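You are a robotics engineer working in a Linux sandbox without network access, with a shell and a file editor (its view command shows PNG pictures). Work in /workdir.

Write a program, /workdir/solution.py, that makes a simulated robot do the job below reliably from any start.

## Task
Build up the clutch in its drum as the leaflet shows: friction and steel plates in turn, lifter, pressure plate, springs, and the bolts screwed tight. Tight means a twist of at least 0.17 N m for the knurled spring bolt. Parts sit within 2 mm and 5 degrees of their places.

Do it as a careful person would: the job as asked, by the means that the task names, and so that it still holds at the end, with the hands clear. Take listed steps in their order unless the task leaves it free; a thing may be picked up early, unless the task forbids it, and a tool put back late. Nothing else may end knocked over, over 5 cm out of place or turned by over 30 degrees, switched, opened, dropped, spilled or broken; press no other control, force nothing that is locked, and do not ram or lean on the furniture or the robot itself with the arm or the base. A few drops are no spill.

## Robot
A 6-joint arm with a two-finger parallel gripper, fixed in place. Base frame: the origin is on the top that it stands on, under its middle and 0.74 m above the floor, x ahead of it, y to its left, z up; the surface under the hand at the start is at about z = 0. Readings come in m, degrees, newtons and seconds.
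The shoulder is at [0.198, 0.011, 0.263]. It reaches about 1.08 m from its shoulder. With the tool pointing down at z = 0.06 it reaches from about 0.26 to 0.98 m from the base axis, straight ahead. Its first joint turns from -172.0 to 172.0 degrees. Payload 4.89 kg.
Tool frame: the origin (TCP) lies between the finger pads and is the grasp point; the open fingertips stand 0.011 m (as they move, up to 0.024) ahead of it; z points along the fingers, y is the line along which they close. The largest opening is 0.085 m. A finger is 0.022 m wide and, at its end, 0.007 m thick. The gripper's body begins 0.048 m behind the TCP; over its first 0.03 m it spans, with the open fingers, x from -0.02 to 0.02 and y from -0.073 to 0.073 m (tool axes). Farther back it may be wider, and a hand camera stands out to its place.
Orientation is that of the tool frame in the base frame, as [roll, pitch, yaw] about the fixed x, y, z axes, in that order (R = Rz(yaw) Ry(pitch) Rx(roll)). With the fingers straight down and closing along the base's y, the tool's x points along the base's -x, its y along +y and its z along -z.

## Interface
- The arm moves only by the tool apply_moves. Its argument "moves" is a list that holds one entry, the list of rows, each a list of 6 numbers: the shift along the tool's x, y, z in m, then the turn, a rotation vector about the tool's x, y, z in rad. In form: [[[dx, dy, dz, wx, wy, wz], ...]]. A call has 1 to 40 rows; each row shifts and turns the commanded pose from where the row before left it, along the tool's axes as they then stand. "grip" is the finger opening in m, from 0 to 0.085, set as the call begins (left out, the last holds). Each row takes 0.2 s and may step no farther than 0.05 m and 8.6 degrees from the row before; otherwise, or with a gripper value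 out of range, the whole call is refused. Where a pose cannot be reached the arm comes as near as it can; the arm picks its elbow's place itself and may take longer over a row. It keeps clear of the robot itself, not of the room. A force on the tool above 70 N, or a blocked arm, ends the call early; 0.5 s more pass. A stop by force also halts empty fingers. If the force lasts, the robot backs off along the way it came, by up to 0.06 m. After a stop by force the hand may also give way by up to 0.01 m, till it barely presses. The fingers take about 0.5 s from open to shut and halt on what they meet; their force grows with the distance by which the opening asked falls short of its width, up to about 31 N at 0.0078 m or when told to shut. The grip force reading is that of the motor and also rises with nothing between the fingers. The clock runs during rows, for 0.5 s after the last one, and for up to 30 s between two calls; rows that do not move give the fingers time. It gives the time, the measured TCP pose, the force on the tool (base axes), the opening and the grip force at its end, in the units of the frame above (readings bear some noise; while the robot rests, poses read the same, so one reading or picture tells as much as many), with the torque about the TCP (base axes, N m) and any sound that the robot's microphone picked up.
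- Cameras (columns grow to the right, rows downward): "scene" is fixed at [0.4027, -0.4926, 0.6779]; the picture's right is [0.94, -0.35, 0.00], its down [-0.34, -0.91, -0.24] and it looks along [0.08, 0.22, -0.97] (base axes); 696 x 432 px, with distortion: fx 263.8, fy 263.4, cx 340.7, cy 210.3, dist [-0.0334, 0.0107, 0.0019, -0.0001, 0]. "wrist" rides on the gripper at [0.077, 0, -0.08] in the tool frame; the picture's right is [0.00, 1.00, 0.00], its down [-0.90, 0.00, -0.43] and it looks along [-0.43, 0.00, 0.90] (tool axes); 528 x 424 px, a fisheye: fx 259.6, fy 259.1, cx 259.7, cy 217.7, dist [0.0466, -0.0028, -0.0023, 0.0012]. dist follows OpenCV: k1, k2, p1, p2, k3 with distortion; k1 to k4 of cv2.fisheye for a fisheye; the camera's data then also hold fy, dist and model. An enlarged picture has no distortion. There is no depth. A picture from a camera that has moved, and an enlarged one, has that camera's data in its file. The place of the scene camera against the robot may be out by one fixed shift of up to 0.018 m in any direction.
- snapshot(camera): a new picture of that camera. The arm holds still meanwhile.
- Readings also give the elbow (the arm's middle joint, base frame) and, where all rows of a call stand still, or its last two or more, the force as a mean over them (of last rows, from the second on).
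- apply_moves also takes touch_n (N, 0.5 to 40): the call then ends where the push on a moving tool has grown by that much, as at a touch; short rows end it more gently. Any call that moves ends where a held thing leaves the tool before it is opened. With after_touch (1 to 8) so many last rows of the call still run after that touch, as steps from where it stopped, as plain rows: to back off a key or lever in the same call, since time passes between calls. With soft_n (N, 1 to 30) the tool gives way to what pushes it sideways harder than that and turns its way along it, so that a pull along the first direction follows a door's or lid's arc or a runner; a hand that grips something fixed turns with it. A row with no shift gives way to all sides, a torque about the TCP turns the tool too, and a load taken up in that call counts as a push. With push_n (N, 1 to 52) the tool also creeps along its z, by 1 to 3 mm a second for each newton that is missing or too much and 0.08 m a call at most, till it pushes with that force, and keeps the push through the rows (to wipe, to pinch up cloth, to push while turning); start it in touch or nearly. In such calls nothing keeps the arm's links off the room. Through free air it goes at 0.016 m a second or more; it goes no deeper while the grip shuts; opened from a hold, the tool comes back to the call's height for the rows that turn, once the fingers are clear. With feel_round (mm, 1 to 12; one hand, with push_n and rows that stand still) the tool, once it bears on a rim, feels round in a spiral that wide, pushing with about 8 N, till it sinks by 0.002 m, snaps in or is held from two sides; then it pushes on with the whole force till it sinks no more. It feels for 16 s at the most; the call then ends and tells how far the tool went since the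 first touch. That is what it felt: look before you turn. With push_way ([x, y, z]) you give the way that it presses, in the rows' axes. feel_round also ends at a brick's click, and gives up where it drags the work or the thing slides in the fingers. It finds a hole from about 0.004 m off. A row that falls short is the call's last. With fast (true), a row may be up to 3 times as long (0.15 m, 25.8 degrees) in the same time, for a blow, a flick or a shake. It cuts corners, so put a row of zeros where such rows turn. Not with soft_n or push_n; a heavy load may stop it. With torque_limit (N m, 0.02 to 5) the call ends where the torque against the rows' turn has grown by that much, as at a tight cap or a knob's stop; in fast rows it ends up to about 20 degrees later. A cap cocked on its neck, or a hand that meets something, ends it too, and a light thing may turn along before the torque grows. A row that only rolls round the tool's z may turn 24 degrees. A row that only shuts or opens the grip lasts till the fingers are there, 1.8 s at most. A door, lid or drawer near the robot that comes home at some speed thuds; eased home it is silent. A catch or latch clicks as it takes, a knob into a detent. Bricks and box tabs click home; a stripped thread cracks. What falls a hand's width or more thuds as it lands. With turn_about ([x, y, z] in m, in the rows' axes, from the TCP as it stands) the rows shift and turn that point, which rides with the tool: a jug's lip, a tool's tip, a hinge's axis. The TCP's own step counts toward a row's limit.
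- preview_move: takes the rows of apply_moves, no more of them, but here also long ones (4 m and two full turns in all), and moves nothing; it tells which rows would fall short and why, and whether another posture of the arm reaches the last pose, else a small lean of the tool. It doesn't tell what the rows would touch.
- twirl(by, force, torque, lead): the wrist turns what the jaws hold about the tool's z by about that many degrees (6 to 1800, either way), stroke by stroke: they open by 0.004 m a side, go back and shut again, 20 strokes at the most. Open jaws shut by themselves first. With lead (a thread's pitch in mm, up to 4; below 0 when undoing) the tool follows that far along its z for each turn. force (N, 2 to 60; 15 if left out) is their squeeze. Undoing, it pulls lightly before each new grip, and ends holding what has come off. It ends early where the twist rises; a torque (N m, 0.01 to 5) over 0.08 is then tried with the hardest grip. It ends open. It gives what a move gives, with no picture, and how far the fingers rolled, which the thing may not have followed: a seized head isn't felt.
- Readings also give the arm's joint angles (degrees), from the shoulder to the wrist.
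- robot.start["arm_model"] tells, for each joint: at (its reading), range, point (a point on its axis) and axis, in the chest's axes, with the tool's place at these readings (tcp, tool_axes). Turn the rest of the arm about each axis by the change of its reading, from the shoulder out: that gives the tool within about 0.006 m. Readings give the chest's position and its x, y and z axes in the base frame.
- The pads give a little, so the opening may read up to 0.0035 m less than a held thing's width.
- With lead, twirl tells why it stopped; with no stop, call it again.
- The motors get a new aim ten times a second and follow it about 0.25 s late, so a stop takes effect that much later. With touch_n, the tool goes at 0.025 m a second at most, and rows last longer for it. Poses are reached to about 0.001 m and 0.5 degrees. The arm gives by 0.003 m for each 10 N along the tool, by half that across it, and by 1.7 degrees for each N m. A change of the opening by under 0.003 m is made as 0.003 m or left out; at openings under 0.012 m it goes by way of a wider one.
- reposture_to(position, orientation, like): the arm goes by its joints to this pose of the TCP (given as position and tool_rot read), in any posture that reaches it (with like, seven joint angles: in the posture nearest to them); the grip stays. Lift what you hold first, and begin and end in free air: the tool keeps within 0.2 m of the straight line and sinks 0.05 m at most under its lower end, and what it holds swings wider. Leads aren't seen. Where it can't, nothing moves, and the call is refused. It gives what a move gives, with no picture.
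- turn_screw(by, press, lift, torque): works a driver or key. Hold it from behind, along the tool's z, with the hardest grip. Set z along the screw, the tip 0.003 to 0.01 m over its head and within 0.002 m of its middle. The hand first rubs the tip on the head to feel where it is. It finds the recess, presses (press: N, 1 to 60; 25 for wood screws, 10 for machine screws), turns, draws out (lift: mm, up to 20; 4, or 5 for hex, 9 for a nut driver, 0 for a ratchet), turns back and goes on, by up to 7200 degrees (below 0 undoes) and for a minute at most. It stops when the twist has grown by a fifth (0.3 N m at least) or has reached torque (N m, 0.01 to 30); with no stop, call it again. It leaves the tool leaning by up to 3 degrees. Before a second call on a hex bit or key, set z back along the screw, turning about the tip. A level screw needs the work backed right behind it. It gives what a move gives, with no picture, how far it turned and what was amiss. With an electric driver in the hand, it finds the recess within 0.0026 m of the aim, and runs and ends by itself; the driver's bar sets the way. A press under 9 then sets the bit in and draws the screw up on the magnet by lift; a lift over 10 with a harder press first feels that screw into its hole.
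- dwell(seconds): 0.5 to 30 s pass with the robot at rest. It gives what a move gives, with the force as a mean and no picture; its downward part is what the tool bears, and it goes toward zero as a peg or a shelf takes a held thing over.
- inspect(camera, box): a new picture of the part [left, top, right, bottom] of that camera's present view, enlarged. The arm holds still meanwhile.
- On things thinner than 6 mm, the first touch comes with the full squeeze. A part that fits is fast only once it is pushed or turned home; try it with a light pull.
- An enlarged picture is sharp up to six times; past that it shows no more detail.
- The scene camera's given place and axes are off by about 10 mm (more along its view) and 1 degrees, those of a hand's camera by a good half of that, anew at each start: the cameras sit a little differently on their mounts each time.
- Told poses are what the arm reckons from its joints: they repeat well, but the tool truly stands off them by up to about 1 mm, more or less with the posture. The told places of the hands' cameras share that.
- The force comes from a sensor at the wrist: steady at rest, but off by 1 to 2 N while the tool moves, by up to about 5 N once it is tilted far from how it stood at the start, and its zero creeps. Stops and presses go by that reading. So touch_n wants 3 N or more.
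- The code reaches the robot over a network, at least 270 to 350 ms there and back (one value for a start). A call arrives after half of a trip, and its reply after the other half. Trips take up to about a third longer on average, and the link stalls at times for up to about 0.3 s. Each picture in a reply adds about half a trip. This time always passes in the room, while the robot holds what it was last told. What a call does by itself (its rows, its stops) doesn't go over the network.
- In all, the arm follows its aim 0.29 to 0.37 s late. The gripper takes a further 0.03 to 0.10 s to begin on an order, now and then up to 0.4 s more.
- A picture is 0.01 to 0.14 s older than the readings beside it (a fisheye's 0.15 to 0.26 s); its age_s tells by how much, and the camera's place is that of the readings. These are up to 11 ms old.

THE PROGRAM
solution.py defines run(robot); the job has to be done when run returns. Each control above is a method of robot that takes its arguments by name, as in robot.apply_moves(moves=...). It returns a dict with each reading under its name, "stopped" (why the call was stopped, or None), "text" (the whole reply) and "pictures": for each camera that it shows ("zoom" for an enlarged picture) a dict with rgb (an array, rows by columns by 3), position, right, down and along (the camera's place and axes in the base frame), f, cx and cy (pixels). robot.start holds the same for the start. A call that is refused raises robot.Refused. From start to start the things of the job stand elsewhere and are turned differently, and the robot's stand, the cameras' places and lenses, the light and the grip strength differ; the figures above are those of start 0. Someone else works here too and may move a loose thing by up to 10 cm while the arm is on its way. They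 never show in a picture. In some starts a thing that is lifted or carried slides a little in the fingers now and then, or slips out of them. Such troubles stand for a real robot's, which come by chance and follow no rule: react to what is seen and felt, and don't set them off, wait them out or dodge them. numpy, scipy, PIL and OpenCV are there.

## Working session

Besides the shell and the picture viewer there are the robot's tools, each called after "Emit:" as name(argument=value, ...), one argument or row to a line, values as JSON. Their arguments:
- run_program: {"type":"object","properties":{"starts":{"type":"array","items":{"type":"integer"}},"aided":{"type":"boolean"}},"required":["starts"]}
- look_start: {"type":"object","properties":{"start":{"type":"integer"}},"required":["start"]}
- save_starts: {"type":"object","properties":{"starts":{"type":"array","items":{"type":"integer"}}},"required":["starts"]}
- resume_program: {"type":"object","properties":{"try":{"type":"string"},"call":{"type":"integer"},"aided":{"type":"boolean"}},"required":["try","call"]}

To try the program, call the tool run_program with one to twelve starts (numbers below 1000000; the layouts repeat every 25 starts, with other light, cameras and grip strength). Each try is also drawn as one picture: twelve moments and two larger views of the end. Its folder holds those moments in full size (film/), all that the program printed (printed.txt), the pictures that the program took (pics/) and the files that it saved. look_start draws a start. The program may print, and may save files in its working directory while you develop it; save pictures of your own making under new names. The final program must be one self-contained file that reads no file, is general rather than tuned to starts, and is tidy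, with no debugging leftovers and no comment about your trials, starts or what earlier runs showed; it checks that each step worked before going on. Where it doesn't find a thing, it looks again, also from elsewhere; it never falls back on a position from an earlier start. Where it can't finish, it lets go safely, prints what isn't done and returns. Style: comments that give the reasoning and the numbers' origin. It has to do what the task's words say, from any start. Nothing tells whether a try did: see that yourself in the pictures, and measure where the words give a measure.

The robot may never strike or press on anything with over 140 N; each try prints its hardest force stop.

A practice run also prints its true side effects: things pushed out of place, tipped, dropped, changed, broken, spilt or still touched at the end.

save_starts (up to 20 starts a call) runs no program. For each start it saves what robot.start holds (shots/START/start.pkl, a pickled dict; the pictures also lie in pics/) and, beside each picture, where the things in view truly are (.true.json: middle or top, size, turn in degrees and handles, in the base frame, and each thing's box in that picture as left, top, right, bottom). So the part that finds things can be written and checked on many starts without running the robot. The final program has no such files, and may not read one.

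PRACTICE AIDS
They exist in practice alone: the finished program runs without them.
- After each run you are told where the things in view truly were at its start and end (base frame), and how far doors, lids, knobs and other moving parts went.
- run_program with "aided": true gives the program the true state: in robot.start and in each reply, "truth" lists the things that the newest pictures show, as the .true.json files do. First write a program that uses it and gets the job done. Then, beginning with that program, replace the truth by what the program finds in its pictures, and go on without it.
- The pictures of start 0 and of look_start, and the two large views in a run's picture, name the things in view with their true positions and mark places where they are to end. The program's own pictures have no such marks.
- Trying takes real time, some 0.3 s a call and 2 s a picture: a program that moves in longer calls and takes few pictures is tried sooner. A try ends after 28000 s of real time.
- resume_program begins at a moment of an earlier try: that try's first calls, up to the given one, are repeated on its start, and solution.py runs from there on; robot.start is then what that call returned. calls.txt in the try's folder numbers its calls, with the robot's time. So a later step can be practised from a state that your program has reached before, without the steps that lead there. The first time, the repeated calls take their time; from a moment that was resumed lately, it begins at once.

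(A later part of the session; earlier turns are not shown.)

```bash
cd /workdir && ls -la . src dev && cat src/00_head.py src/10_body.py
```

```text
.:
total 80
drwxr-xr-x  8 agent agent  4096 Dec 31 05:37 .
drwxr-xr-x 22 root  root   4096 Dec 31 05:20 ..
drwxr-xr-x  2 agent agent  4096 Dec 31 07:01 dev
-rw-r--r--  1 agent agent   577 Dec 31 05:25 grid.py
-rw-r--r--  1 agent agent   413 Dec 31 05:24 mont.py
drwxr-xr-x  2 agent agent  4096 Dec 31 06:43 pics
drwxr-xr-x 37 agent agent  4096 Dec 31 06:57 runs
drwxr-xr-x 29 agent agent  4096 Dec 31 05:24 shots
-rw-r--r--  1 agent agent 33282 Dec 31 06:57 solution.py
drwxr-xr-x  2 agent agent  4096 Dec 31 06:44 src
drwxr-xr-x  3 agent agent  4096 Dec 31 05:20 start0
-rw-r--r--  1 agent agent   657 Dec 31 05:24 tab.py

dev:
total 1460
drwxr-xr-x 2 agent agent    4096 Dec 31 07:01 .
drwxr-xr-x 8 agent agent    4096 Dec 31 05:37 ..
-rw-r--r-- 1 agent agent    2642 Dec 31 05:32 base0.py
-rw-r--r-- 1 agent agent     184 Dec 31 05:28 c9.npy
-rw-r--r-- 1 agent agent    2765 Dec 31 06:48 collect.py
-rw-r--r-- 1 agent agent    1115 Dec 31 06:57 e1.py
-rw-r--r-- 1 agent agent    1688 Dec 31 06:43 lay.py
-rw-r--r-- 1 agent agent     191 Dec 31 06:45 ld.py
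-rw-r--r-- 1 agent agent    1777 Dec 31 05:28 meas.py
-rw-r--r-- 1 agent agent    1791 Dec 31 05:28 meas2.py
-rw-r--r-- 1 agent agent    2192 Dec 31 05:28 meas3.py
-rw-r--r-- 1 agent agent    2854 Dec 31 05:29 meas4.py
-rw-r--r-- 1 agent agent    1381 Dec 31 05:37 meas5.py
-rw-r--r-- 1 agent agent     715 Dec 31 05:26 px.py
-rw-r--r-- 1 agent agent 1420689 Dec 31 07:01 self.pkl
-rw-r--r-- 1 agent agent    1617 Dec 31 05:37 t1.py
-rw-r--r-- 1 agent agent    1779 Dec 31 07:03 t2.py
-rw-r--r-- 1 agent agent     248 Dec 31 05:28 x9.npy
-rw-r--r-- 1 agent agent    3425 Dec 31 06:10 xh.py

src:
total 44
drwxr-xr-x 2 agent agent  4096 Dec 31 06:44 .
drwxr-xr-x 8 agent agent  4096 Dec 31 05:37 ..
-rw-r--r-- 1 agent agent  3053 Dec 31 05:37 00_head.py
-rw-r--r-- 1 agent agent 10290 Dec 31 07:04 10_body.py
-rw-r--r-- 1 agent agent  7501 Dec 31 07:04 20_arm.py
-rw-r--r-- 1 agent agent  8519 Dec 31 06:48 30_view.py
"""Builds up the clutch in its drum.

Order (from the leaflet): friction, steel, friction, steel, friction plate, lifter, pressure
plate, three springs, three bolts.

Lengths are in metres and angles in radians unless a name or comment says otherwise. A pose is a
4 x 4 matrix in the base frame. Sizes of the parts and of the hand were measured in enlarged
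pictures; where things stand is found anew from the cameras at every start.
"""
import itertools

import cv2
import numpy as np
from scipy import ndimage
from scipy.optimize import least_squares
from scipy.spatial.transform import Rotation

MM = 1e-3
DEG = np.pi / 180
UP = np.array([0.0, 0.0, 1.0])


class Trouble(Exception):
    """A step did not work out; whoever catches it may look again and retry."""


# ------------------------------------------------------------------------------------ geometry

def unit(v):
    v = np.asarray(v, float)
    return v / np.maximum(np.linalg.norm(v, axis=-1, keepdims=True), 1e-12)


def wrap(angle, period=2 * np.pi):
    return (angle + period / 2) % period - period / 2


def shift(x=0.0, y=0.0, z=0.0):
    pose = np.eye(4)
    pose[:3, 3] = x, y, z
    return pose


def turn(x=0.0, y=0.0, z=0.0):
    """The pose that turns by this rotation vector."""
    pose = np.eye(4)
    pose[:3, :3] = cv2.Rodrigues(np.array([x, y, z], float))[0]
    return pose


def inverse(pose):
    back = np.eye(4)
    back[:3, :3] = pose[:3, :3].T
    back[:3, 3] = -pose[:3, :3].T @ pose[:3, 3]
    return back


def carry(pose, points):
    """Points given in a pose's frame, in the frame that the pose is given in."""
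    return np.asarray(points, float) @ pose[:3, :3].T + pose[:3, 3]


def rotvec(pose):
    return Rotation.from_matrix(pose[:3, :3]).as_rotvec()


def blend(a, b, share):
    """The pose that share of the straight way from a to b."""
    pose = a @ turn(*share * rotvec(inverse(a) @ b))
    pose[:3, 3] = a[:3, 3] + share * (b[:3, 3] - a[:3, 3])
    return pose


def apart(a, b):
    """Distance and angle between two poses."""
    return np.linalg.norm(a[:3, 3] - b[:3, 3]), np.linalg.norm(rotvec(inverse(a) @ b))


def beside(a, b):
    """Level distance between two poses."""
    return np.linalg.norm(a[:2, 3] - b[:2, 3])


def yaw_of(pose):
    return np.arctan2(pose[1, 0] - pose[0, 1], pose[0, 0] + pose[1, 1])


def tilt_of(pose):
    return np.arccos(np.clip(pose[2, 2], -1, 1))


def level(pose):
    return shift(*pose[:3, 3]) @ turn(z=yaw_of(pose))


def along(point, axis):
    """A pose whose z is this axis and whose y is level."""
    heading = np.arctan2(axis[1], axis[0])
    return shift(*point) @ turn(z=heading) @ turn(y=np.arccos(np.clip(axis[2], -1, 1)))


def straight(a, b, step, angle=4 * DEG):
    """Poses on the straight way from a (left out) to b."""
    far, turned = apart(a, b)
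    count = max(1, int(np.ceil(max(far / step, turned / angle))))
    return [blend(a, b, (i + 1) / count) for i in range(count)]


def compass(count):
    return np.arange(count) * 2 * np.pi / count


FINGERS_DOWN = turn(y=np.pi)


# ---------------------------------------------------------------------------- the robot's body

OPEN = 85 * MM
PAD_HALF_WIDTH = 11 * MM


def fingertip(gap):
    """How far the fingertips stand ahead of the TCP. Each rides on a 57.5 mm link, which gives
    the stated 11 mm when open and 24 mm when nearly shut."""
    return np.sqrt((57.5 * MM) ** 2 - (gap / 2 - 5.5 * MM) ** 2) - 33 * MM


def beads(a, b, radius, count):
    """Spheres (x, y, z, radius) in a row from a to b."""
    return np.c_[np.linspace(a, b, count), np.full(count, radius)]


def hand_spheres(gap):
    """The hand as spheres in the tool frame. The pads are given by bare points on their outline,
    as they have to work close to things; the other radii hold 3 mm to spare, the camera's 8 mm,
    as its place on the mount varies."""
    tip, half = fingertip(gap) / MM, gap / 2 / MM
    rows = []
    for y, width, end in ((half, 11, tip), (half + 7, 11, tip), (half + 13, 7, tip - 5.5)):
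        rows += [beads((x, y, end), (x, y, tip - 38), 0, 9) for x in (-width, width)]
        rows.append(beads((-width / 2, y, end), (width / 2, y, end), 0, 3))
    for x in (-7, 7):
        rows.append(beads((x, half + 7.5, tip - 45), (1.7 * x, 13, -78), 11, 6))
        rows.append(beads((x, half + 26, tip - 51), (1.7 * x, 47 + 0.4 * half, -80), 11, 5))
    finger = np.vstack(rows)
    body = [beads((0, -22, -70), (0, 22, -70), 24, 3), beads((0, -18, -90), (0, 18, -90), 24, 3),
            beads((0, 0, -120), (0, 0, -270), 46, 7),
            beads((-41, -6, -94), (-41, -6, -112), 22, 2), beads((-41, 6, -94), (-41, 6, -112), 22, 2),
            beads((55, 0, -113), (55, 0, -113), 16, 1), beads((80, 0, -97), (80, 0, -97), 28, 1)]
    return np.vstack([finger, finger * [1, -1, 1, 1]] + body) * MM


# A rough hand (fingers, body, camera last), with the berth that the robot keeps from itself.
HAND_BULK = np.vstack([beads((0, -35, -10), (0, 35, -10), 36, 2), beads((0, -45, -60), (0, 45, -60), 42, 2),
                       beads((-8, 0, -100), (0, 0, -220), 58, 3), [80, 0, -97, 34]]) * MM


class Kinematics:
    """Closed-form kinematics of the arm (elbow up, wrist down), sized from robot.start."""

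    def __init__(self, start):
        model = start["arm_model"]
        point = np.array(model["point"]) + [0, 0, start["chest position"][2]]
        across = np.array(model["axis"][1])

        def in_plane(v):
            return np.linalg.norm(v - across * (v @ across))

        self.foot = point[0]
        self.upper = in_plane(point[3] - point[1])
        self.fore = in_plane(point[4] - point[3])
        self.offset = (point[5] - point[0]) @ across
        self.wrist = abs((point[6] - point[5]) @ model["axis"][5])
        self.tool = (np.array(model["tcp"]) - model["point"][5]) @ model["axis"][6]
        # The third listed joint is a dummy. The arm halts 5 degrees short of the stated ranges;
        # the elbow and the wrist are also kept away from their stretched-out positions.
        self.limits = (np.delete(model["range"], 2, 0) + [8, -8]) * DEG
        self.limits[2, 0] = 16 * DEG
        self.limits[4] = 18 * DEG, 162 * DEG

    def to_plane(self, q):
        """Joint angles with shoulder, elbow and first wrist joint replaced by the wrist's reach,
        height and pitch: straight lines in these terms make level, predictable paths."""
        c = np.array(q, float)
        bend = c[..., 1] + c[..., 2]
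        reach = self.upper * np.sin(c[..., 1]) + self.fore * np.sin(bend)
        height = self.upper * np.cos(c[..., 1]) + self.fore * np.cos(bend)
        c[..., 1], c[..., 2], c[..., 3] = reach, height, bend - c[..., 3]
        return c

    def from_plane(self, c):
        """The reverse of to_plane; NaN where the wrist is out of reach."""
        q = np.array(c, float)
        cosine = ((q[..., 1] ** 2 + q[..., 2] ** 2 - self.upper ** 2 - self.fore ** 2)
                  / (2 * self.upper * self.fore))
        elbow = np.arccos(np.where(abs(cosine) <= 1, cosine, np.nan))
        shoulder = (np.arctan2(q[..., 1], q[..., 2])
                    - np.arctan2(self.fore * np.sin(elbow), self.upper + self.fore * np.cos(elbow)))
        q[..., 1], q[..., 2], q[..., 3] = shoulder, elbow, shoulder + elbow - q[..., 3]
        return q

    def longest_reach(self, height):
        stretch = self.limits[2, 0] + 0.1 * DEG
        span = self.upper ** 2 + self.fore ** 2 + 2 * self.upper * self.fore * np.cos(stretch)
        return np.sqrt(np.maximum(span - height ** 2, 0))

    @staticmethod
    def _axes(swing, pitch):
        out = np.stack([np.cos(swing), np.sin(swing), 0 * swing], -1)
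        sin, cos = np.sin(pitch)[:, None], np.cos(pitch)[:, None]
        return out, np.cross(UP, out), cos * out - sin * UP, -cos * UP - sin * out

    def joints(self, poses):
        """Joint angles for each pose; a row of NaN where it is out of reach."""
        poses = np.asarray(poses).reshape(-1, 4, 4)
        x, z = poses[:, :3, 0], poses[:, :3, 2]
        centre = poses[:, :3, 3] - self.tool * z - self.foot
        ratio = self.offset / np.maximum(np.hypot(centre[:, 0], centre[:, 1]), 1e-6)
        swing = np.arctan2(centre[:, 1], centre[:, 0]) - np.arcsin(np.where(ratio < 0.9, ratio, np.nan))
        out, across, _, _ = self._axes(swing, swing)
        pitch = np.arctan2(-(z * out).sum(1), -z[:, 2])
        ahead = self._axes(swing, pitch)[2]
        first = centre - self.wrist * ahead
        roll = np.arctan2((np.cross(-ahead, x) * z).sum(1), -(ahead * x).sum(1))
        lean = np.arccos(np.clip((z * across).sum(1), -1, 1))
        q = self.from_plane(np.c_[swing, (first * out).sum(1), first[:, 2], pitch, lean, roll])
        q[~self.allowed(q)] = np.nan
        return q

    def allowed(self, q, slack=0.0):
        return ((q >= self.limits[:, 0] - slack) & (q <= self.limits[:, 1] + slack)).all(-1)

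    def poses(self, q):
        c = self.to_plane(np.atleast_2d(q))
        out, across, ahead, under = self._axes(c[:, 0], c[:, 3])
        z = np.sin(c[:, 4:5]) * under + np.cos(c[:, 4:5]) * across
        x = -np.cos(c[:, 5:]) * ahead - np.sin(c[:, 5:]) * np.cross(z, ahead)
        at = (self.foot + c[:, 1:2] * out + c[:, 2:3] * UP + self.offset * across
              + self.wrist * ahead + self.tool * z)
        poses = np.tile(np.eye(4), (len(c), 1, 1))
        poses[:, :3] = np.stack([x, np.cross(z, x), z, at], -1)
        return poses

    def link_spheres(self, q):
        """Spheres round the wrist with half the forearm, round the elbow with the upper arm, and
        round the base and shoulder. The wrist housings are 40 mm in radius and the big joints
        60 mm; the rest is spare."""
        c = self.to_plane(q)
        out, across, ahead, _ = self._axes(c[:, 0], c[:, 3])
        foot = np.tile(self.foot, (len(q), 1))
        elbow = foot + self.upper * (np.sin(q[:, 1:2]) * out + np.cos(q[:, 1:2]) * UP)
        first = foot + c[:, 1:2] * out + c[:, 2:3] * UP
        second = first + self.offset * across

        def row(a, b, radius, count):
            centres = np.linspace(a, b, count, axis=1)
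            return np.concatenate([centres, np.full((len(q), count, 1), radius)], -1)

        side = 0.138 * across
        groups = ([row((elbow + first) / 2, first, 0.05, 5), row(first - 0.035 * across, second, 0.055, 5),
                   row(second - 0.03 * ahead, second + self.wrist * ahead, 0.055, 4)],
                  [row(foot + side, elbow + side, 0.06, 9), row(elbow, elbow + 1.15 * side, 0.07, 4)],
                  [row(foot - 0.14 * UP, foot + 0.02 * UP, 0.075, 4), row(foot, foot + 1.15 * side, 0.075, 4)])
        return [np.concatenate(group, 1) for group in groups]


class Solid:
    """An obstacle: a box (half sizes) or a tube (inner and outer radius, half height)."""

    def __init__(self, pose, size, is_tube):
        self.pose, self.size, self.is_tube = pose, np.array(size, float), is_tube
        self.bound = np.linalg.norm(self.size[1:] if is_tube else self.size)

    def distance(self, points):
        """Signed distance from the surface."""
        p = (points - self.pose[:3, 3]) @ self.pose[:3, :3]
        if self.is_tube:
            radius = np.hypot(p[..., 0], p[..., 1])
            over = np.stack([np.maximum(self.size[0] - radius, radius - self.size[1]),
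                             abs(p[..., 2]) - self.size[2]], -1)
        else:
            over = abs(p) - self.size
        return np.linalg.norm(np.maximum(over, 0), axis=-1) + np.minimum(over.max(-1), 0)


def box(pose, x, y, z):
    """A box that spans these ranges (mm) in the pose's frame."""
    spans = np.array([x, y, z], float) * MM
    return Solid(pose @ shift(*spans.mean(1)), (spans[:, 1] - spans[:, 0]) / 2, False)


def tube(pose, radius, low, high, bore=None):
    """A cylinder or tube (mm) along the pose's z."""
    size = np.array([-radius if bore is None else bore, radius, (high - low) / 2]) * MM
    return Solid(pose @ shift(z=(low + high) / 2 * MM), size, True)


# The robot's own plate, the pedestal under it and the mast on it.
ROBOT_STAND = [box(np.eye(4), (-115, 160), (-225, 135), (76, 102)), tube(np.eye(4), 135, 0, 80),
               tube(shift(-0.07, -0.17), 35, 100, 1200)]
BENCH_TOP = box(np.eye(4), (-3000, 3000), (-3000, 3000), (-500, 0))


def room_round(spheres, solids, enough=0.03):
    """The least free distance of each set of spheres (sets x spheres x 4), capped at enough."""
    centres, radii = spheres[..., :3], spheres[..., 3]
    middle = centres.mean(1)
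    extent = (np.linalg.norm(centres - middle[:, None], axis=-1) + radii).max(1)
    room = np.full(len(spheres), enough)
    for solid in solids:
        near = np.flatnonzero((solid.distance(middle) - extent < room) & (room > -0.01))
        if len(near):
            room[near] = np.minimum(room[near], (solid.distance(centres[near]) - radii[near]).min(1))
    return room


def room_between(these, those):
    far = np.linalg.norm(these[:, :, None, :3] - those[:, None, :, :3], axis=-1)
    return (far - these[:, :, None, 3] - those[:, None, :, 3]).min((1, 2))


def place_spheres(poses, spheres):
    centres = spheres[:, :3] @ poses[:, :3, :3].transpose(0, 2, 1) + poses[:, None, :3, 3]
    return np.concatenate([centres, np.broadcast_to(spheres[:, 3:], centres.shape[:2] + (1,))], -1)
```

```bash
cd /workdir && cat src/20_arm.py src/30_view.py
```

```text
# -------------------------------------------------------------------------------------- motion

class Arm:
    """Moves the arm along checked paths and keeps track of its commanded pose."""

    def __init__(self, robot):
        self.robot = robot
        self.kin = Kinematics(robot.start)
        self.note(robot.start)
        self.aim = self.pose
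        self.opening = min(self.gap, OPEN)

    def note(self, reply):
        self.reply = reply
        self.pose = shift(*reply["position"])
        self.pose[:3, :3] = Rotation.from_euler("xyz", reply["tool_rot"], degrees=True).as_matrix()
        self.q = np.delete(reply["joint angles"], 2) * DEG
        self.gap = reply["finger_gap"]
        self.force = np.array(reply.get("mean force", reply["contact_force"]))

    def room(self, poses, gap, solids, load=None, q=None):
        """The free distance round arm, hand and load (spheres in the tool frame) at each pose;
        -1 where the pose is out of reach."""
        poses = np.asarray(poses).reshape(-1, 4, 4)
        q = self.kin.joints(poses) if q is None else q
        room = np.where(np.isfinite(q).all(1), 0.03, -1.0)
        hand = hand_spheres(gap)
        live = np.flatnonzero(room > 0)
        if len(live):
            outer, upper, base = self.kin.link_spheres(q[live])
            inner = np.concatenate([upper, base], 1)
            bulk = place_spheres(poses[live], HAND_BULK)
            room[live] = np.min([room_between(bulk, inner), room_between(outer[:, 4::2], inner) - 0.015,
                                 room_between(bulk[:, -1:], outer[:, :8]) + 0.012,
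                                 room_round(np.concatenate([outer, upper], 1), solids)], 0)
        for group in [hand[hand[:, 3] > 0], hand[hand[:, 3] == 0]] + ([] if load is None else [load]):
            live = np.flatnonzero(room > -0.01)
            if len(live):
                room[live] = np.minimum(room[live], room_round(place_spheres(poses[live], group), solids))
        return room

    def rows(self, poses):
        steps = [inverse(a) @ b for a, b in zip([self.aim] + list(poses), poses)]
        return [[*map(float, step[:3, 3]), *map(float, rotvec(step))] for step in steps]

    def follow(self, poses, grip=None, **options):
        """Runs through the poses, one row each. Returns why the arm stopped early, or None."""
        if grip is not None:
            self.opening = options["grip"] = float(np.clip(grip, 0, OPEN))
        for first in range(0, len(poses), 40):
            batch = poses[first:first + 40]
            self.note(self.robot.apply_moves(moves=[self.rows(batch)], **options))
            options.pop("grip", None)
            if any(key.startswith("out of reach") for key in self.reply):
                self.aim = self.pose
                raise Trouble("the arm fell short of a pose")
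            if self.reply["stopped"]:
                self.aim = self.pose
                return self.reply["stopped"]
            self.aim = batch[-1]
        return None

    def glide(self, poses, grip=None):
        """A move through free air. At its end the arm stands where it is commanded, give or take
        half a millimetre, so the reading is used to keep the reckoned command from drifting."""
        stopped = self.follow(list(poses) + [poses[-1]], grip)
        if stopped:
            raise Trouble(stopped)
        far, turned = apart(self.aim, self.pose)
        self.aim = blend(self.aim, self.pose, 1.0 if far > 3 * MM or turned > 1.5 * DEG else 0.3)

    def line(self, pose, step=0.015, grip=None):
        self.glide(straight(self.aim, pose, step), grip)

    def touch(self, pose, force=4.0, step=1.5 * MM):
        """Goes straight to the pose unless it meets something first; tells whether it did."""
        return bool(self.follow(straight(self.aim, pose, step), touch_n=force))

    def rest(self, rows=2, grip=None):
        return self.follow([self.aim] * rows, grip)

    def settle(self, pose, tolerance=0.3 * MM):
        """Nudges the tool sideways onto the pose: single moves end up to 1 mm off."""
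        for _ in range(5):
            miss = pose[:2, 3] - self.pose[:2, 3]
            if np.linalg.norm(miss) < tolerance:
                break
            self.follow([shift(*0.7 * miss) @ self.aim] * 2)

    def route(self, goal, gap, solids, load=None):
        """A free path to the goal: up, across and down again, no higher than need be, so that a
        load that slips has not far to fall. None if there is none."""
        kin = self.kin
        ends = np.array([self.q, kin.joints(goal)[0]])
        if not np.isfinite(ends).all():
            return None
        tcp = kin.poses(ends)[:, :3, 3]
        end_room = self.room(kin.poses(ends), gap, solids, load, ends)
        a, b = kin.to_plane(ends)
        share = np.linspace(0, 1, 41)[:, None]
        for height, bulge in itertools.product((0, 0.07, 0.1, 0.13, 0.17, 0.23, 0.3, 0.38),
                                               (0, 0.08, -0.08, 0.18, -0.2)):
            across = a + share * (b - a)
            want = np.maximum(tcp[0, 2] + share[:, 0] * (tcp[1, 2] - tcp[0, 2]), height)
            upright = across.copy()
            upright[:, 1:3] = 0.5, 0
            across[:, 2] = want - kin.poses(kin.from_plane(upright))[:, 2, 3]
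            across[:, 1] += bulge * np.sin(np.pi * share[:, 0]) ** 0.5
            across[:, 1] = np.minimum(across[:, 1], kin.longest_reach(across[:, 2]))
            way = np.vstack([np.linspace(a, across[0], 12), across, np.linspace(across[-1], b, 12)])
            q = self._even_steps(way)
            if q is None:
                continue
            poses = kin.poses(q)
            # 20 mm of room on the way; less only close to an end that has less itself.
            from_ends = np.linalg.norm(poses[:, None, :3, 3] - tcp, axis=-1)
            need = np.minimum((np.minimum(end_room, 0.012) - MM + 0.1 * from_ends).min(1), 0.02)
            if (self.room(poses, gap, solids, load, q) >= need).all():
                # The model is a little off the readings; fade that out so that both ends are exact.
                start, end = self.aim @ inverse(poses[0]), goal @ inverse(poses[-1])
                return [blend(start, end, i / (len(poses) - 1)) @ poses[i] for i in range(1, len(poses))]
        return None

    def _even_steps(self, way):
        """Joint angles along a way in rows of at most 35 mm and 7 degrees, eased in and out."""
        q = self.kin.from_plane(way)
        if not self.kin.allowed(q, 2.5 * DEG).all():
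            return None
        poses = self.kin.poses(q)
        turns = Rotation.from_matrix(poses[:, :3, :3])
        cost = np.max([np.linalg.norm(np.diff(poses[:, :3, 3], axis=0), axis=1) / 0.035,
                       (turns[:-1].inv() * turns[1:]).magnitude() / (7 * DEG),
                       abs(np.diff(q, axis=0)).max(1) / (9 * DEG)], 0)
        done = np.r_[0, np.cumsum(cost + 1e-9)]
        pace = np.r_[0.3, 0.65, np.ones(max(0, int(np.ceil(done[-1] - 1.9)))), 0.65, 0.3]
        marks = np.r_[0, np.cumsum(pace)] * done[-1] / pace.sum()
        return self.kin.from_plane(np.stack([np.interp(marks, done, column) for column in way.T], 1))

    def travel(self, goal, solids, grip=None, load=None):
        path = self.route(goal, max(self.gap, grip or 0), solids, load)
        if path is None:
            raise Trouble("no free way for the arm")
        self.glide(path, grip)
        if apart(self.pose, goal)[0] > 3 * MM:
            self.line(goal)



# ------------------------------------------------------------------------------------ pictures

def hand_blocks(gap):
    """What the wrist camera sees of the hand, as spans (mm) in the tool frame: pad, back and
    linkage of each finger, and the body."""
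    tip, half = fingertip(gap) / MM, gap / 2 / MM
    finger = [((-11.5, 11.5), (half - 0.2, half + 8), (tip - 38, tip + 0.7)),
              ((-8, 8), (half + 7, half + 14.5), (tip - 38, tip - 4)),
              ((-21, 21), (half, half + 22), (-60, tip - 34)),
              ((-12, 12), (half + 13, half + 38), (-60, tip - 40))]
    return (finger + [(x, (-y[1], -y[0]), z) for x, y, z in finger]
            + [((-24, 24), (-60, 60), (-75, -44))])


class View:
    """An enlarged picture, which is a plain pinhole picture, with its camera's pose."""

    def __init__(self, picture, fix=np.eye(4), tool=None, gap=None):
        self.rgb = np.asarray(picture["rgb"], np.float32)
        self.f, self.centre = picture["f"], np.array([picture["cx"], picture["cy"]])
        self.told = shift(*picture["position"])
        self.told[:3, :3] = Rotation.from_matrix(
            np.transpose([picture[axis] for axis in ("right", "down", "along")])).as_matrix()
        self.pose = self.told @ fix
        self.clear = np.ones(self.rgb.shape[:2], np.uint8)
        for block in hand_blocks(gap) if tool is not None else []:
            corners = self.project(carry(tool, np.array(list(itertools.product(*block))) * MM))
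            cv2.fillConvexPoly(self.clear, cv2.convexHull(corners.clip(-2e4, 2e4).astype(np.int32)), 0)

    @property
    def eye(self):
        return self.pose[:3, 3]

    def project(self, points, pose=None):
        local = carry(inverse(self.pose if pose is None else pose), points)
        return self.f * local[..., :2] / np.maximum(local[..., 2:], MM) + self.centre

    def rays(self, pixels):
        flat = (np.asarray(pixels, float) - self.centre) / self.f
        return unit(np.concatenate([flat, np.ones_like(flat[..., :1])], -1) @ self.pose[:3, :3].T)

    def hit(self, pixels, height):
        """Where the pixels' rays meet the level plane at that height."""
        rays = self.rays(pixels)
        return self.eye + rays * (height - self.eye[2]) / np.minimum(rays[..., 2:], -1e-3)

    def scale(self, point):
        """Pixels to the metre at that point."""
        return self.f / max(carry(inverse(self.pose), point)[2], MM)

    def shows(self, pixels):
        """Which pixels lie in the picture and off the hand."""
        return sample(self.clear, pixels, cv2.INTER_NEAREST, cv2.BORDER_CONSTANT) > 0


def sample(image, pixels, way=cv2.INTER_LINEAR, border=cv2.BORDER_REPLICATE):
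    grid = np.asarray(pixels, np.float32).clip(-3e4, 3e4)
    if grid.size == 0:
        return np.zeros(grid.shape[:-1] + image.shape[2:], image.dtype)
    values = cv2.remap(image, grid.reshape(len(grid), -1, 2), None, way, borderMode=border)
    return values.reshape(grid.shape[:-1] + image.shape[2:])


def level_grid(centre, half, pitch):
    """A square of points on the level plane through the centre; rows run along y."""
    steps = np.arange(-round(half / pitch), round(half / pitch) + 1) * pitch
    x, y = np.meshgrid(steps, steps)
    return np.stack([x, y, 0 * x], -1) + centre


def ramp(value, low, high):
    return np.clip((value - low) / (high - low), 0, 1).astype(np.float32)


def blueness(rgb):
    red, green, blue = np.moveaxis(rgb + 4, -1, 0)
    return ramp(blue / red, 1.25, 1.6) * ramp(blue / green, 1.12, 1.3)


def woodness(rgb):
    red, green, blue = np.moveaxis(rgb + 4, -1, 0)
    return ramp(red / blue, 1.22, 1.35) * ramp(green / blue, 1.12, 1.2) * ramp(red / green, 1.7, 1.45)


def best_places(grid, stencils, half, yaws):
    """Slides stencils over maps of the bench and yields (score, pose), best first. stencils(x, y)
    gives, for offsets in mm, pairs of a region and the map of what should be seen in it; a place
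    scores the product of the regions' means."""
    pitch = grid[0, 1, 0] - grid[0, 0, 0]
    offsets = level_grid(np.zeros(3), half, pitch) / MM
    best, best_yaw = np.zeros((2,) + grid.shape[:2])
    for yaw in yaws:
        x, y, _ = np.moveaxis(carry(turn(z=-yaw), offsets), -1, 0)
        score = 1.0
        for region, evidence in stencils(x, y):
            score = score * cv2.filter2D(evidence, -1, region.astype(np.float32) / region.sum())
        best_yaw[score > best] = yaw
        best = np.maximum(best, score)
    while best.max() > 0:
        at = np.unravel_index(best.argmax(), best.shape)
        yield best[at], shift(*grid[at][:2]) @ turn(z=best_yaw[at])
        best[np.linalg.norm(grid - grid[at], axis=-1) < half] = 0


def drum_guesses(view):
    """Likely places of the drum's blue base, 170 mm square, of which the gear leaves the corners."""
    grid = level_grid(10 * MM * UP, 1.0, 4 * MM)
    pixels = view.project(grid)
    blue, wood = (sample(colour(view.rgb), pixels) * view.shows(pixels) for colour in (blueness, woodness))
    bench = ramp(cv2.blur(wood, (70, 70)), 0, 0.3)

    def stencils(x, y):
        square, radius = np.maximum(abs(x), abs(y)), np.hypot(x, y)
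        return [((square < 83) & (radius > 78), blue), (radius < 65, (1 - blue) * (1 - wood)),
                ((square > 92) & (square < 115), (1 - blue) * bench)]

    return best_places(grid, stencils, 0.165, compass(48)[:12])


class Camera:
    """The wrist camera: where to hold it, and its pictures."""

    # The fingertips show 13 degrees below the picture's middle, so things are best seen above it.
    GAZE = turn(x=17 * DEG)

    def __init__(self, arm):
        self.arm = arm
        picture = arm.robot.start["pictures"]["wrist"]
        self.f, self.centre = picture["f"], np.array([picture["cx"], picture["cy"]])
        self.size = np.array(np.shape(picture["rgb"])[1::-1])
        self.told_mount = inverse(arm.pose) @ View(picture).told
        self.fix = np.eye(4)

    @property
    def mount(self):
        return self.told_mount @ self.fix

    def shoot(self, target, radius):
        """An enlarged picture of a ball round the target."""
        arm = self.arm
        local = carry(inverse(arm.pose @ self.mount), target)
        far = np.linalg.norm(local)
        # In a fisheye the distance from the picture's middle goes with the angle.
        half = np.clip(1.05 * self.f * np.arcsin(min(radius / far, 1)), 40, 175)
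        middle = self.centre + self.f * np.arccos(local[2] / far) * unit(local[:2])
        middle = np.clip(middle, half, self.size - 1 - half)
        reply = arm.robot.inspect(camera="wrist", box=[int(v) for v in (*middle - half, *middle + half)])
        return View(reply["pictures"]["zoom"], self.fix, arm.pose, arm.gap)

    def go_see(self, target, distance, solids, wish=UP, unlike=()):
        """Brings the camera to where it has a free sight of the target: near the direction wished
        for, well off the directions in unlike, and with little travel."""
        arm = self.arm
        ways = np.array([UP] + [(turn(z=heading) @ turn(y=slope * DEG))[:3, 2]
                                for slope in (12, 24, 36, 48, 60) for heading in compass(12)])
        sight = target + ways[:, None] * np.linspace(0.03, distance, 25)[:, None]
        cost = np.arccos(np.clip(ways @ unit(wish), -1, 1))
        cost += 150 * (0.012 - room_round(np.pad(sight, ((0, 0), (0, 0), (0, 1))), solids, 0.012))
        for other in unlike:
            cost += 4 * np.maximum(40 * DEG - np.arccos(np.clip(ways @ unit(other), -1, 1)), 0)
        back = turn(y=np.pi) @ inverse(self.mount @ self.GAZE)
        farther, rolls = (1, 1.3, 1.8), compass(12)
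        ends = np.array([shift(z=distance * more) @ turn(z=roll) @ back for more in farther for roll in rolls])
        poses = (np.array([along(target, way) for way in ways])[:, None] @ ends).reshape(-1, 4, 4)
        cost = (cost[:, None] + 1.5 * np.repeat(farther, len(rolls))).ravel()
        cost += 0.12 * abs(arm.kin.joints(poses) - arm.q).sum(1) + 0.3 * np.arccos(-poses[:, 2, 2].clip(-1, 1))
        order = np.argsort(cost)[:np.isfinite(cost).sum()]
        for batch in np.array_split(order, len(order) // 60 + 1):
            free = batch[arm.room(poses[batch], arm.gap, solids) > 0.015]
            for pose in poses[free[:3]]:
                path = arm.route(pose, arm.gap, solids)
                if path is not None:
                    arm.glide(path + path[-1:])
                    return
        raise Trouble("the camera cannot be brought there")
```

```bash
cd /workdir && cat dev/ld.py dev/collect.py dev/xh.py; cat grid.py tab.py; ls runs | head -80
```

```text
import os,pickle,time,sys,json,glob
exec(''.join(open(f'/workdir/src/{f}').read() for f in sorted(os.listdir('/workdir/src'))))
np.set_printoptions(suppress=True,linewidth=200,legacy='1.25')

import pickle
def run(robot):
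    L=[]; TR={}
    insp=robot.inspect
    class Rb:
        start=robot.start
        apply_moves=staticmethod(robot.apply_moves)
        @staticmethod
        def inspect(**k):
            r=insp(**k); p=dict(r['pictures']['zoom']); p['rgb']=cv2.imencode('.png',np.asarray(p['rgb'],np.uint8))[1]
            for t in r.get('truth') or []: TR[(t['name'],round(t['centre'][0],2),round(t['centre'][1],2))]=t
            L.append(dict(pic=p,tool=a.pose.copy(),gap=a.gap,tag=tag[0],truth=r.get('truth'),q=a.q)); return r
    a=Arm(Rb); cam=Camera(a); tag=['scene']
    try:
        h,w=np.shape(robot.start['pictures']['scene']['rgb'])[:2]
        v=View(Rb.inspect(camera='scene',box=[0,0,w-1,h-1])['pictures']['zoom'])
        sc,D=next(drum_guesses(v)); print(sc,D[:2,3])
        g=a.pose.copy(); g[2,3]=0.34; a.line(g); g[:2,3]=D[:2,3]; a.line(g,0.03)
        W=ROBOT_STAND+[box(np.eye(4),(-3000,3000),(-3000,3000),(-500,280))]
        for k,q6 in enumerate((-135,-45,45,135)[::1 if a.q[5]<0 else -1]):
            d=q6*DEG-a.q[5]; n=int(abs(d)/(8*DEG))+1; a.glide([a.aim@turn(z=d*(i+1)/n) for i in range(n)]+[a.aim@turn(z=d)])
            tag[0]='wide'; cam.shoot(D[:3,3],0.5); tag[0]='drumfar'; cam.shoot(D[:3,3]+0.03*UP,0.14)
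        st=[t for t in TR.values() if 'stand' in t['name']][0]; B=shift(*D[:2,3])@turn(z=st['yaw']*DEG)
        W=ROBOT_STAND+[BENCH_TOP,tube(D,90,0,72),box(B,(-230,230),(215,500),(0,90)),box(B,(-230,230),(260,500),(0,180)),box(B,(-230,230),(305,500),(0,270)),box(B,(-3000,3000),(280,500),(0,230)),box(B,(-3000,3000),(380,900),(0,2000))]
        for k in range(4):
            cam.go_see(D[:3,3]+0.075*UP,0.2,W,(turn(z=k*np.pi/2)@turn(y=24*DEG))[:3,2] if k else UP); tag[0]='drum'; cam.shoot(D[:3,3]+0.03*UP,0.12)
        for x,y in ((-0.28,0),(0,-0.2),(0.3,-0.15),(0.35,0.12)):
            p=carry(B,[x,y,0])
            try: cam.go_see(p,0.36,W); tag[0]='survey'; cam.shoot(p,0.2)
            except Trouble as e: print(e,x,y)
        T=[t for t in TR.values() if any(k in t['name'] for k in ('plate','spring','lifter','stand'))]
        T.sort(key=lambda t:np.arctan2(t['centre'][1],t['centre'][0])); done=[]
        for t in T:
            p=np.array(t['centre']); big='plate' in t['name'] or 'stand' in t['name']
            if any(np.linalg.norm(p-d)<0.005 for d in done): continue
            done.append(p)
            try:
                un=[]
                for k in range(2):
                    cam.go_see(p,0.22 if big else 0.18,W,UP,un); tag[0]=(t['name'],t['centre']); v=cam.shoot(p,0.14 if 'stand' in t['name'] else 0.09 if big else 0.04); un.append(v.eye-p)
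            except Trouble as e: print(e,t)
    finally:
        pickle.dump(L,open('L.pkl','wb')); print(len(L),a.reply['t'])
import pickle
L=[]
def rep(t,a):
    r=a.reply; print(t,r['t'],r['position'],r['tool_rot'],'F',list(a.force.round(1).tolist()),'T',r['ft_torque'],'gap',r['finger_gap'],r['finger_force'],(r['stopped'] or '')[:60],{k:v for k,v in r.items() if not k.startswith('stopped') and k not in ('text', 't', 'position', 'tool_rot', 'contact_force', 'ft_torque', 'finger_gap', 'finger_force', 'joint angles', 'elbow', "joints allow a turn about the tool's z of", 'chest position', 'chest axes', 'truth', 'pictures','mean force')} or '')
def shot(a,tag,h=150,c=(260,218),name=None):
    r=a.robot.inspect(camera='wrist',box=[c[0]-h,c[1]-h,c[0]+h,c[1]+h]); p=r['pictures']['zoom']; p['tag']=tag; p['truth']=r.get('truth'); p['read']={k:v for k,v in a.reply.items() if k not in('pictures','truth')}; L.append(p); pickle.dump(L,open('L.pkl','wb'))
    for t in r.get('truth') or []:
        if np.hypot(*(np.array(t['centre'][:2])-a.pose[:2,3]))<0.07 and name and name in t['name']: print('   ',tag,t['name'],t['centre'],t['yaw'],t['tilt'])
def down(x,y,z,yaw): return shift(x,y,z)@turn(z=yaw*DEG)@FINGERS_DOWN
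DR=shift(0.60789,0.23995)@turn(z=-45.03*DEG)
W=ROBOT_STAND+[BENCH_TOP,tube(DR,75,0,72),box(shift(0.83,0.019)@turn(z=-135*DEG),(-210,210),(-50,100),(0,265))]
def truth(a,name):
    r=a.robot.inspect(camera='wrist',box=[110,68,410,368])
    T=[t for t in r['truth'] if name in t['name']]
    t=min(T,key=lambda t:np.linalg.norm(np.array(t['centre'])-a.pose[:3,3])); print('    truth',t['name'],t['centre'],t['yaw'],t['tilt']); return t
DR=shift(0.6081,0.2403)@turn(z=-45.03*DEG)
def post(k): return (DR@turn(z=k*120*DEG)@shift(0.03))[:3,3]
def flip_pick(a,c,d,alpha,width,deep):
    # c: grip centre, d: level direction of the end that is to point down
    z=d*np.sin(alpha)-UP*np.cos(alpha); y=unit(np.cross(UP,d)); x=np.cross(y,z)
    if x[2]<0: x,y=-x,-y
    T=np.eye(4); T[:3,:3]=np.c_[x,y,z]; T[:3,3]=c-z*(fingertip(width)-deep)
    low=min(carry(T,[[s*0.011,0,fingertip(width)] for s in(-1,1)])[:,2]); 
    if low<0.0015: T=T@shift(x=(0.0015-low)/x[2])
    print('pick room',a.room(T,width+0.014,W),low)
    a.travel(shift(z=0.04)@T,W,grip=width+0.014); a.settle(shift(z=0.04)@T); a.touch(T); rep('down',a); a.rest(4,0); rep('grip',a)
    P=along(c,-d); G=inverse(P)@a.pose
    a.line(shift(z=0.04)@T)
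    return G
def place_pose(a,G,p,width):
    best=None
    for y in compass(24):
        T=shift(*p)@turn(z=y)@G; q=a.kin.joints(T)[0]
        if not np.isfinite(q).all(): continue
        r=a.room(shift(z=0.01)@T,width+0.012,W)[0]
        out=unit(np.r_[(p-DR[:3,3])[:2],0])
        s=-T[:3,2]@out+min(r,0.005)*100
        if best is None or s>best[0]: best=(s,T)
    print('place',best[0]); return best[1]
def flip_pose(c,d,alpha,width,sA,zA):
    z=d*np.sin(alpha)-UP*np.cos(alpha); y=unit(np.cross(UP,d)); x=np.cross(y,z)
    if x[2]<0: x,y=-x,-y
    T=np.eye(4); T[:3,:3]=np.c_[x,y,z]; A=c+sA*d; A[2]=zA
    T[:3,3]=A-T[:3,:3]@[-0.011,0,fingertip(width)]
    return T
def flip_pick(a,c,ds,alpha,width,sA,zA):
    d=max(ds,key=lambda d:a.room(shift(z=0.01)@flip_pose(c,d,alpha,width,sA,zA),width+0.014,W)[0])
    T=flip_pose(c,d,alpha,width,sA,zA); r=a.room(T,width+0.014,W); print('pick room',r); assert r>0
    a.travel(shift(z=0.04)@T,W,grip=width+0.014); a.settle(shift(z=0.04)@T); a.touch(T); rep('down',a); a.rest(4,0); rep('grip',a)
    P=along(c,-d); G=inverse(P)@a.pose
    a.line(shift(z=0.04)@T)
    return G
import sys,cv2,numpy as np,os
out=sys.argv[1]; n=int(sys.argv[2]); W=int(os.environ.get('W',0))
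ims=[cv2.imread(f) for f in sys.argv[3:]]
if W: ims=[cv2.resize(i,(W,int(i.shape[0]*W/i.shape[1])),interpolation=cv2.INTER_AREA if W<i.shape[1] else cv2.INTER_CUBIC) for i in ims]
h=max(i.shape[0] for i in ims); w=max(i.shape[1] for i in ims)
o=np.zeros((h*((len(ims)+n-1)//n),w*n,3),np.uint8)
for k,i in enumerate(ims):
    cv2.putText(i,os.path.basename(sys.argv[3+k])[:-4],(3,14),0,0.45,(0,255,255),1)
    o[k//n*h:k//n*h+i.shape[0],k%n*w:k%n*w+i.shape[1]]=i
cv2.imwrite(out,o)
import json,pickle,sys
for s in map(int,sys.argv[1:]):
    d=pickle.load(open(f'shots/{s}/start.pkl','rb'))
    print('==',s,d['position'],d['tool_rot'],'cam',d['pictures']['scene']['position'],d['pictures']['scene']['f'],d['pictures']['wrist']['f'])
    seen={}
    for c in ('scene','wrist'):
        for t in json.load(open(f'shots/{s}/pics/000_{c}.true.json'))['things']:
            seen[(t['name'],tuple(t['centre']))]=t
    for k in sorted(seen):
        t=seen[k]; print('  ',t['name'][:14],*t['centre'],'|',*t['size'],'|',int(t['yaw']),t['tilt'],{a:b for a,b in t.items() if a not in('name','centre','size','yaw','tilt','box','foot_top_z')} or '')
002_start1
004_start13
005_start9
006_start9
007_start9
008_start9
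009_start9
010_start9
011_start9
012_start9
013_start9
014_start9
015_start9
016_start9
017_start9
018_start9
019_start9
020_start9
021_start9
022_start9
023_start4
024_start0
024_start10
024_start12
024_start13
024_start15
024_start16
024_start18
024_start22
024_start23
024_start3
024_start5
024_start8
025_start8
026_start8
```

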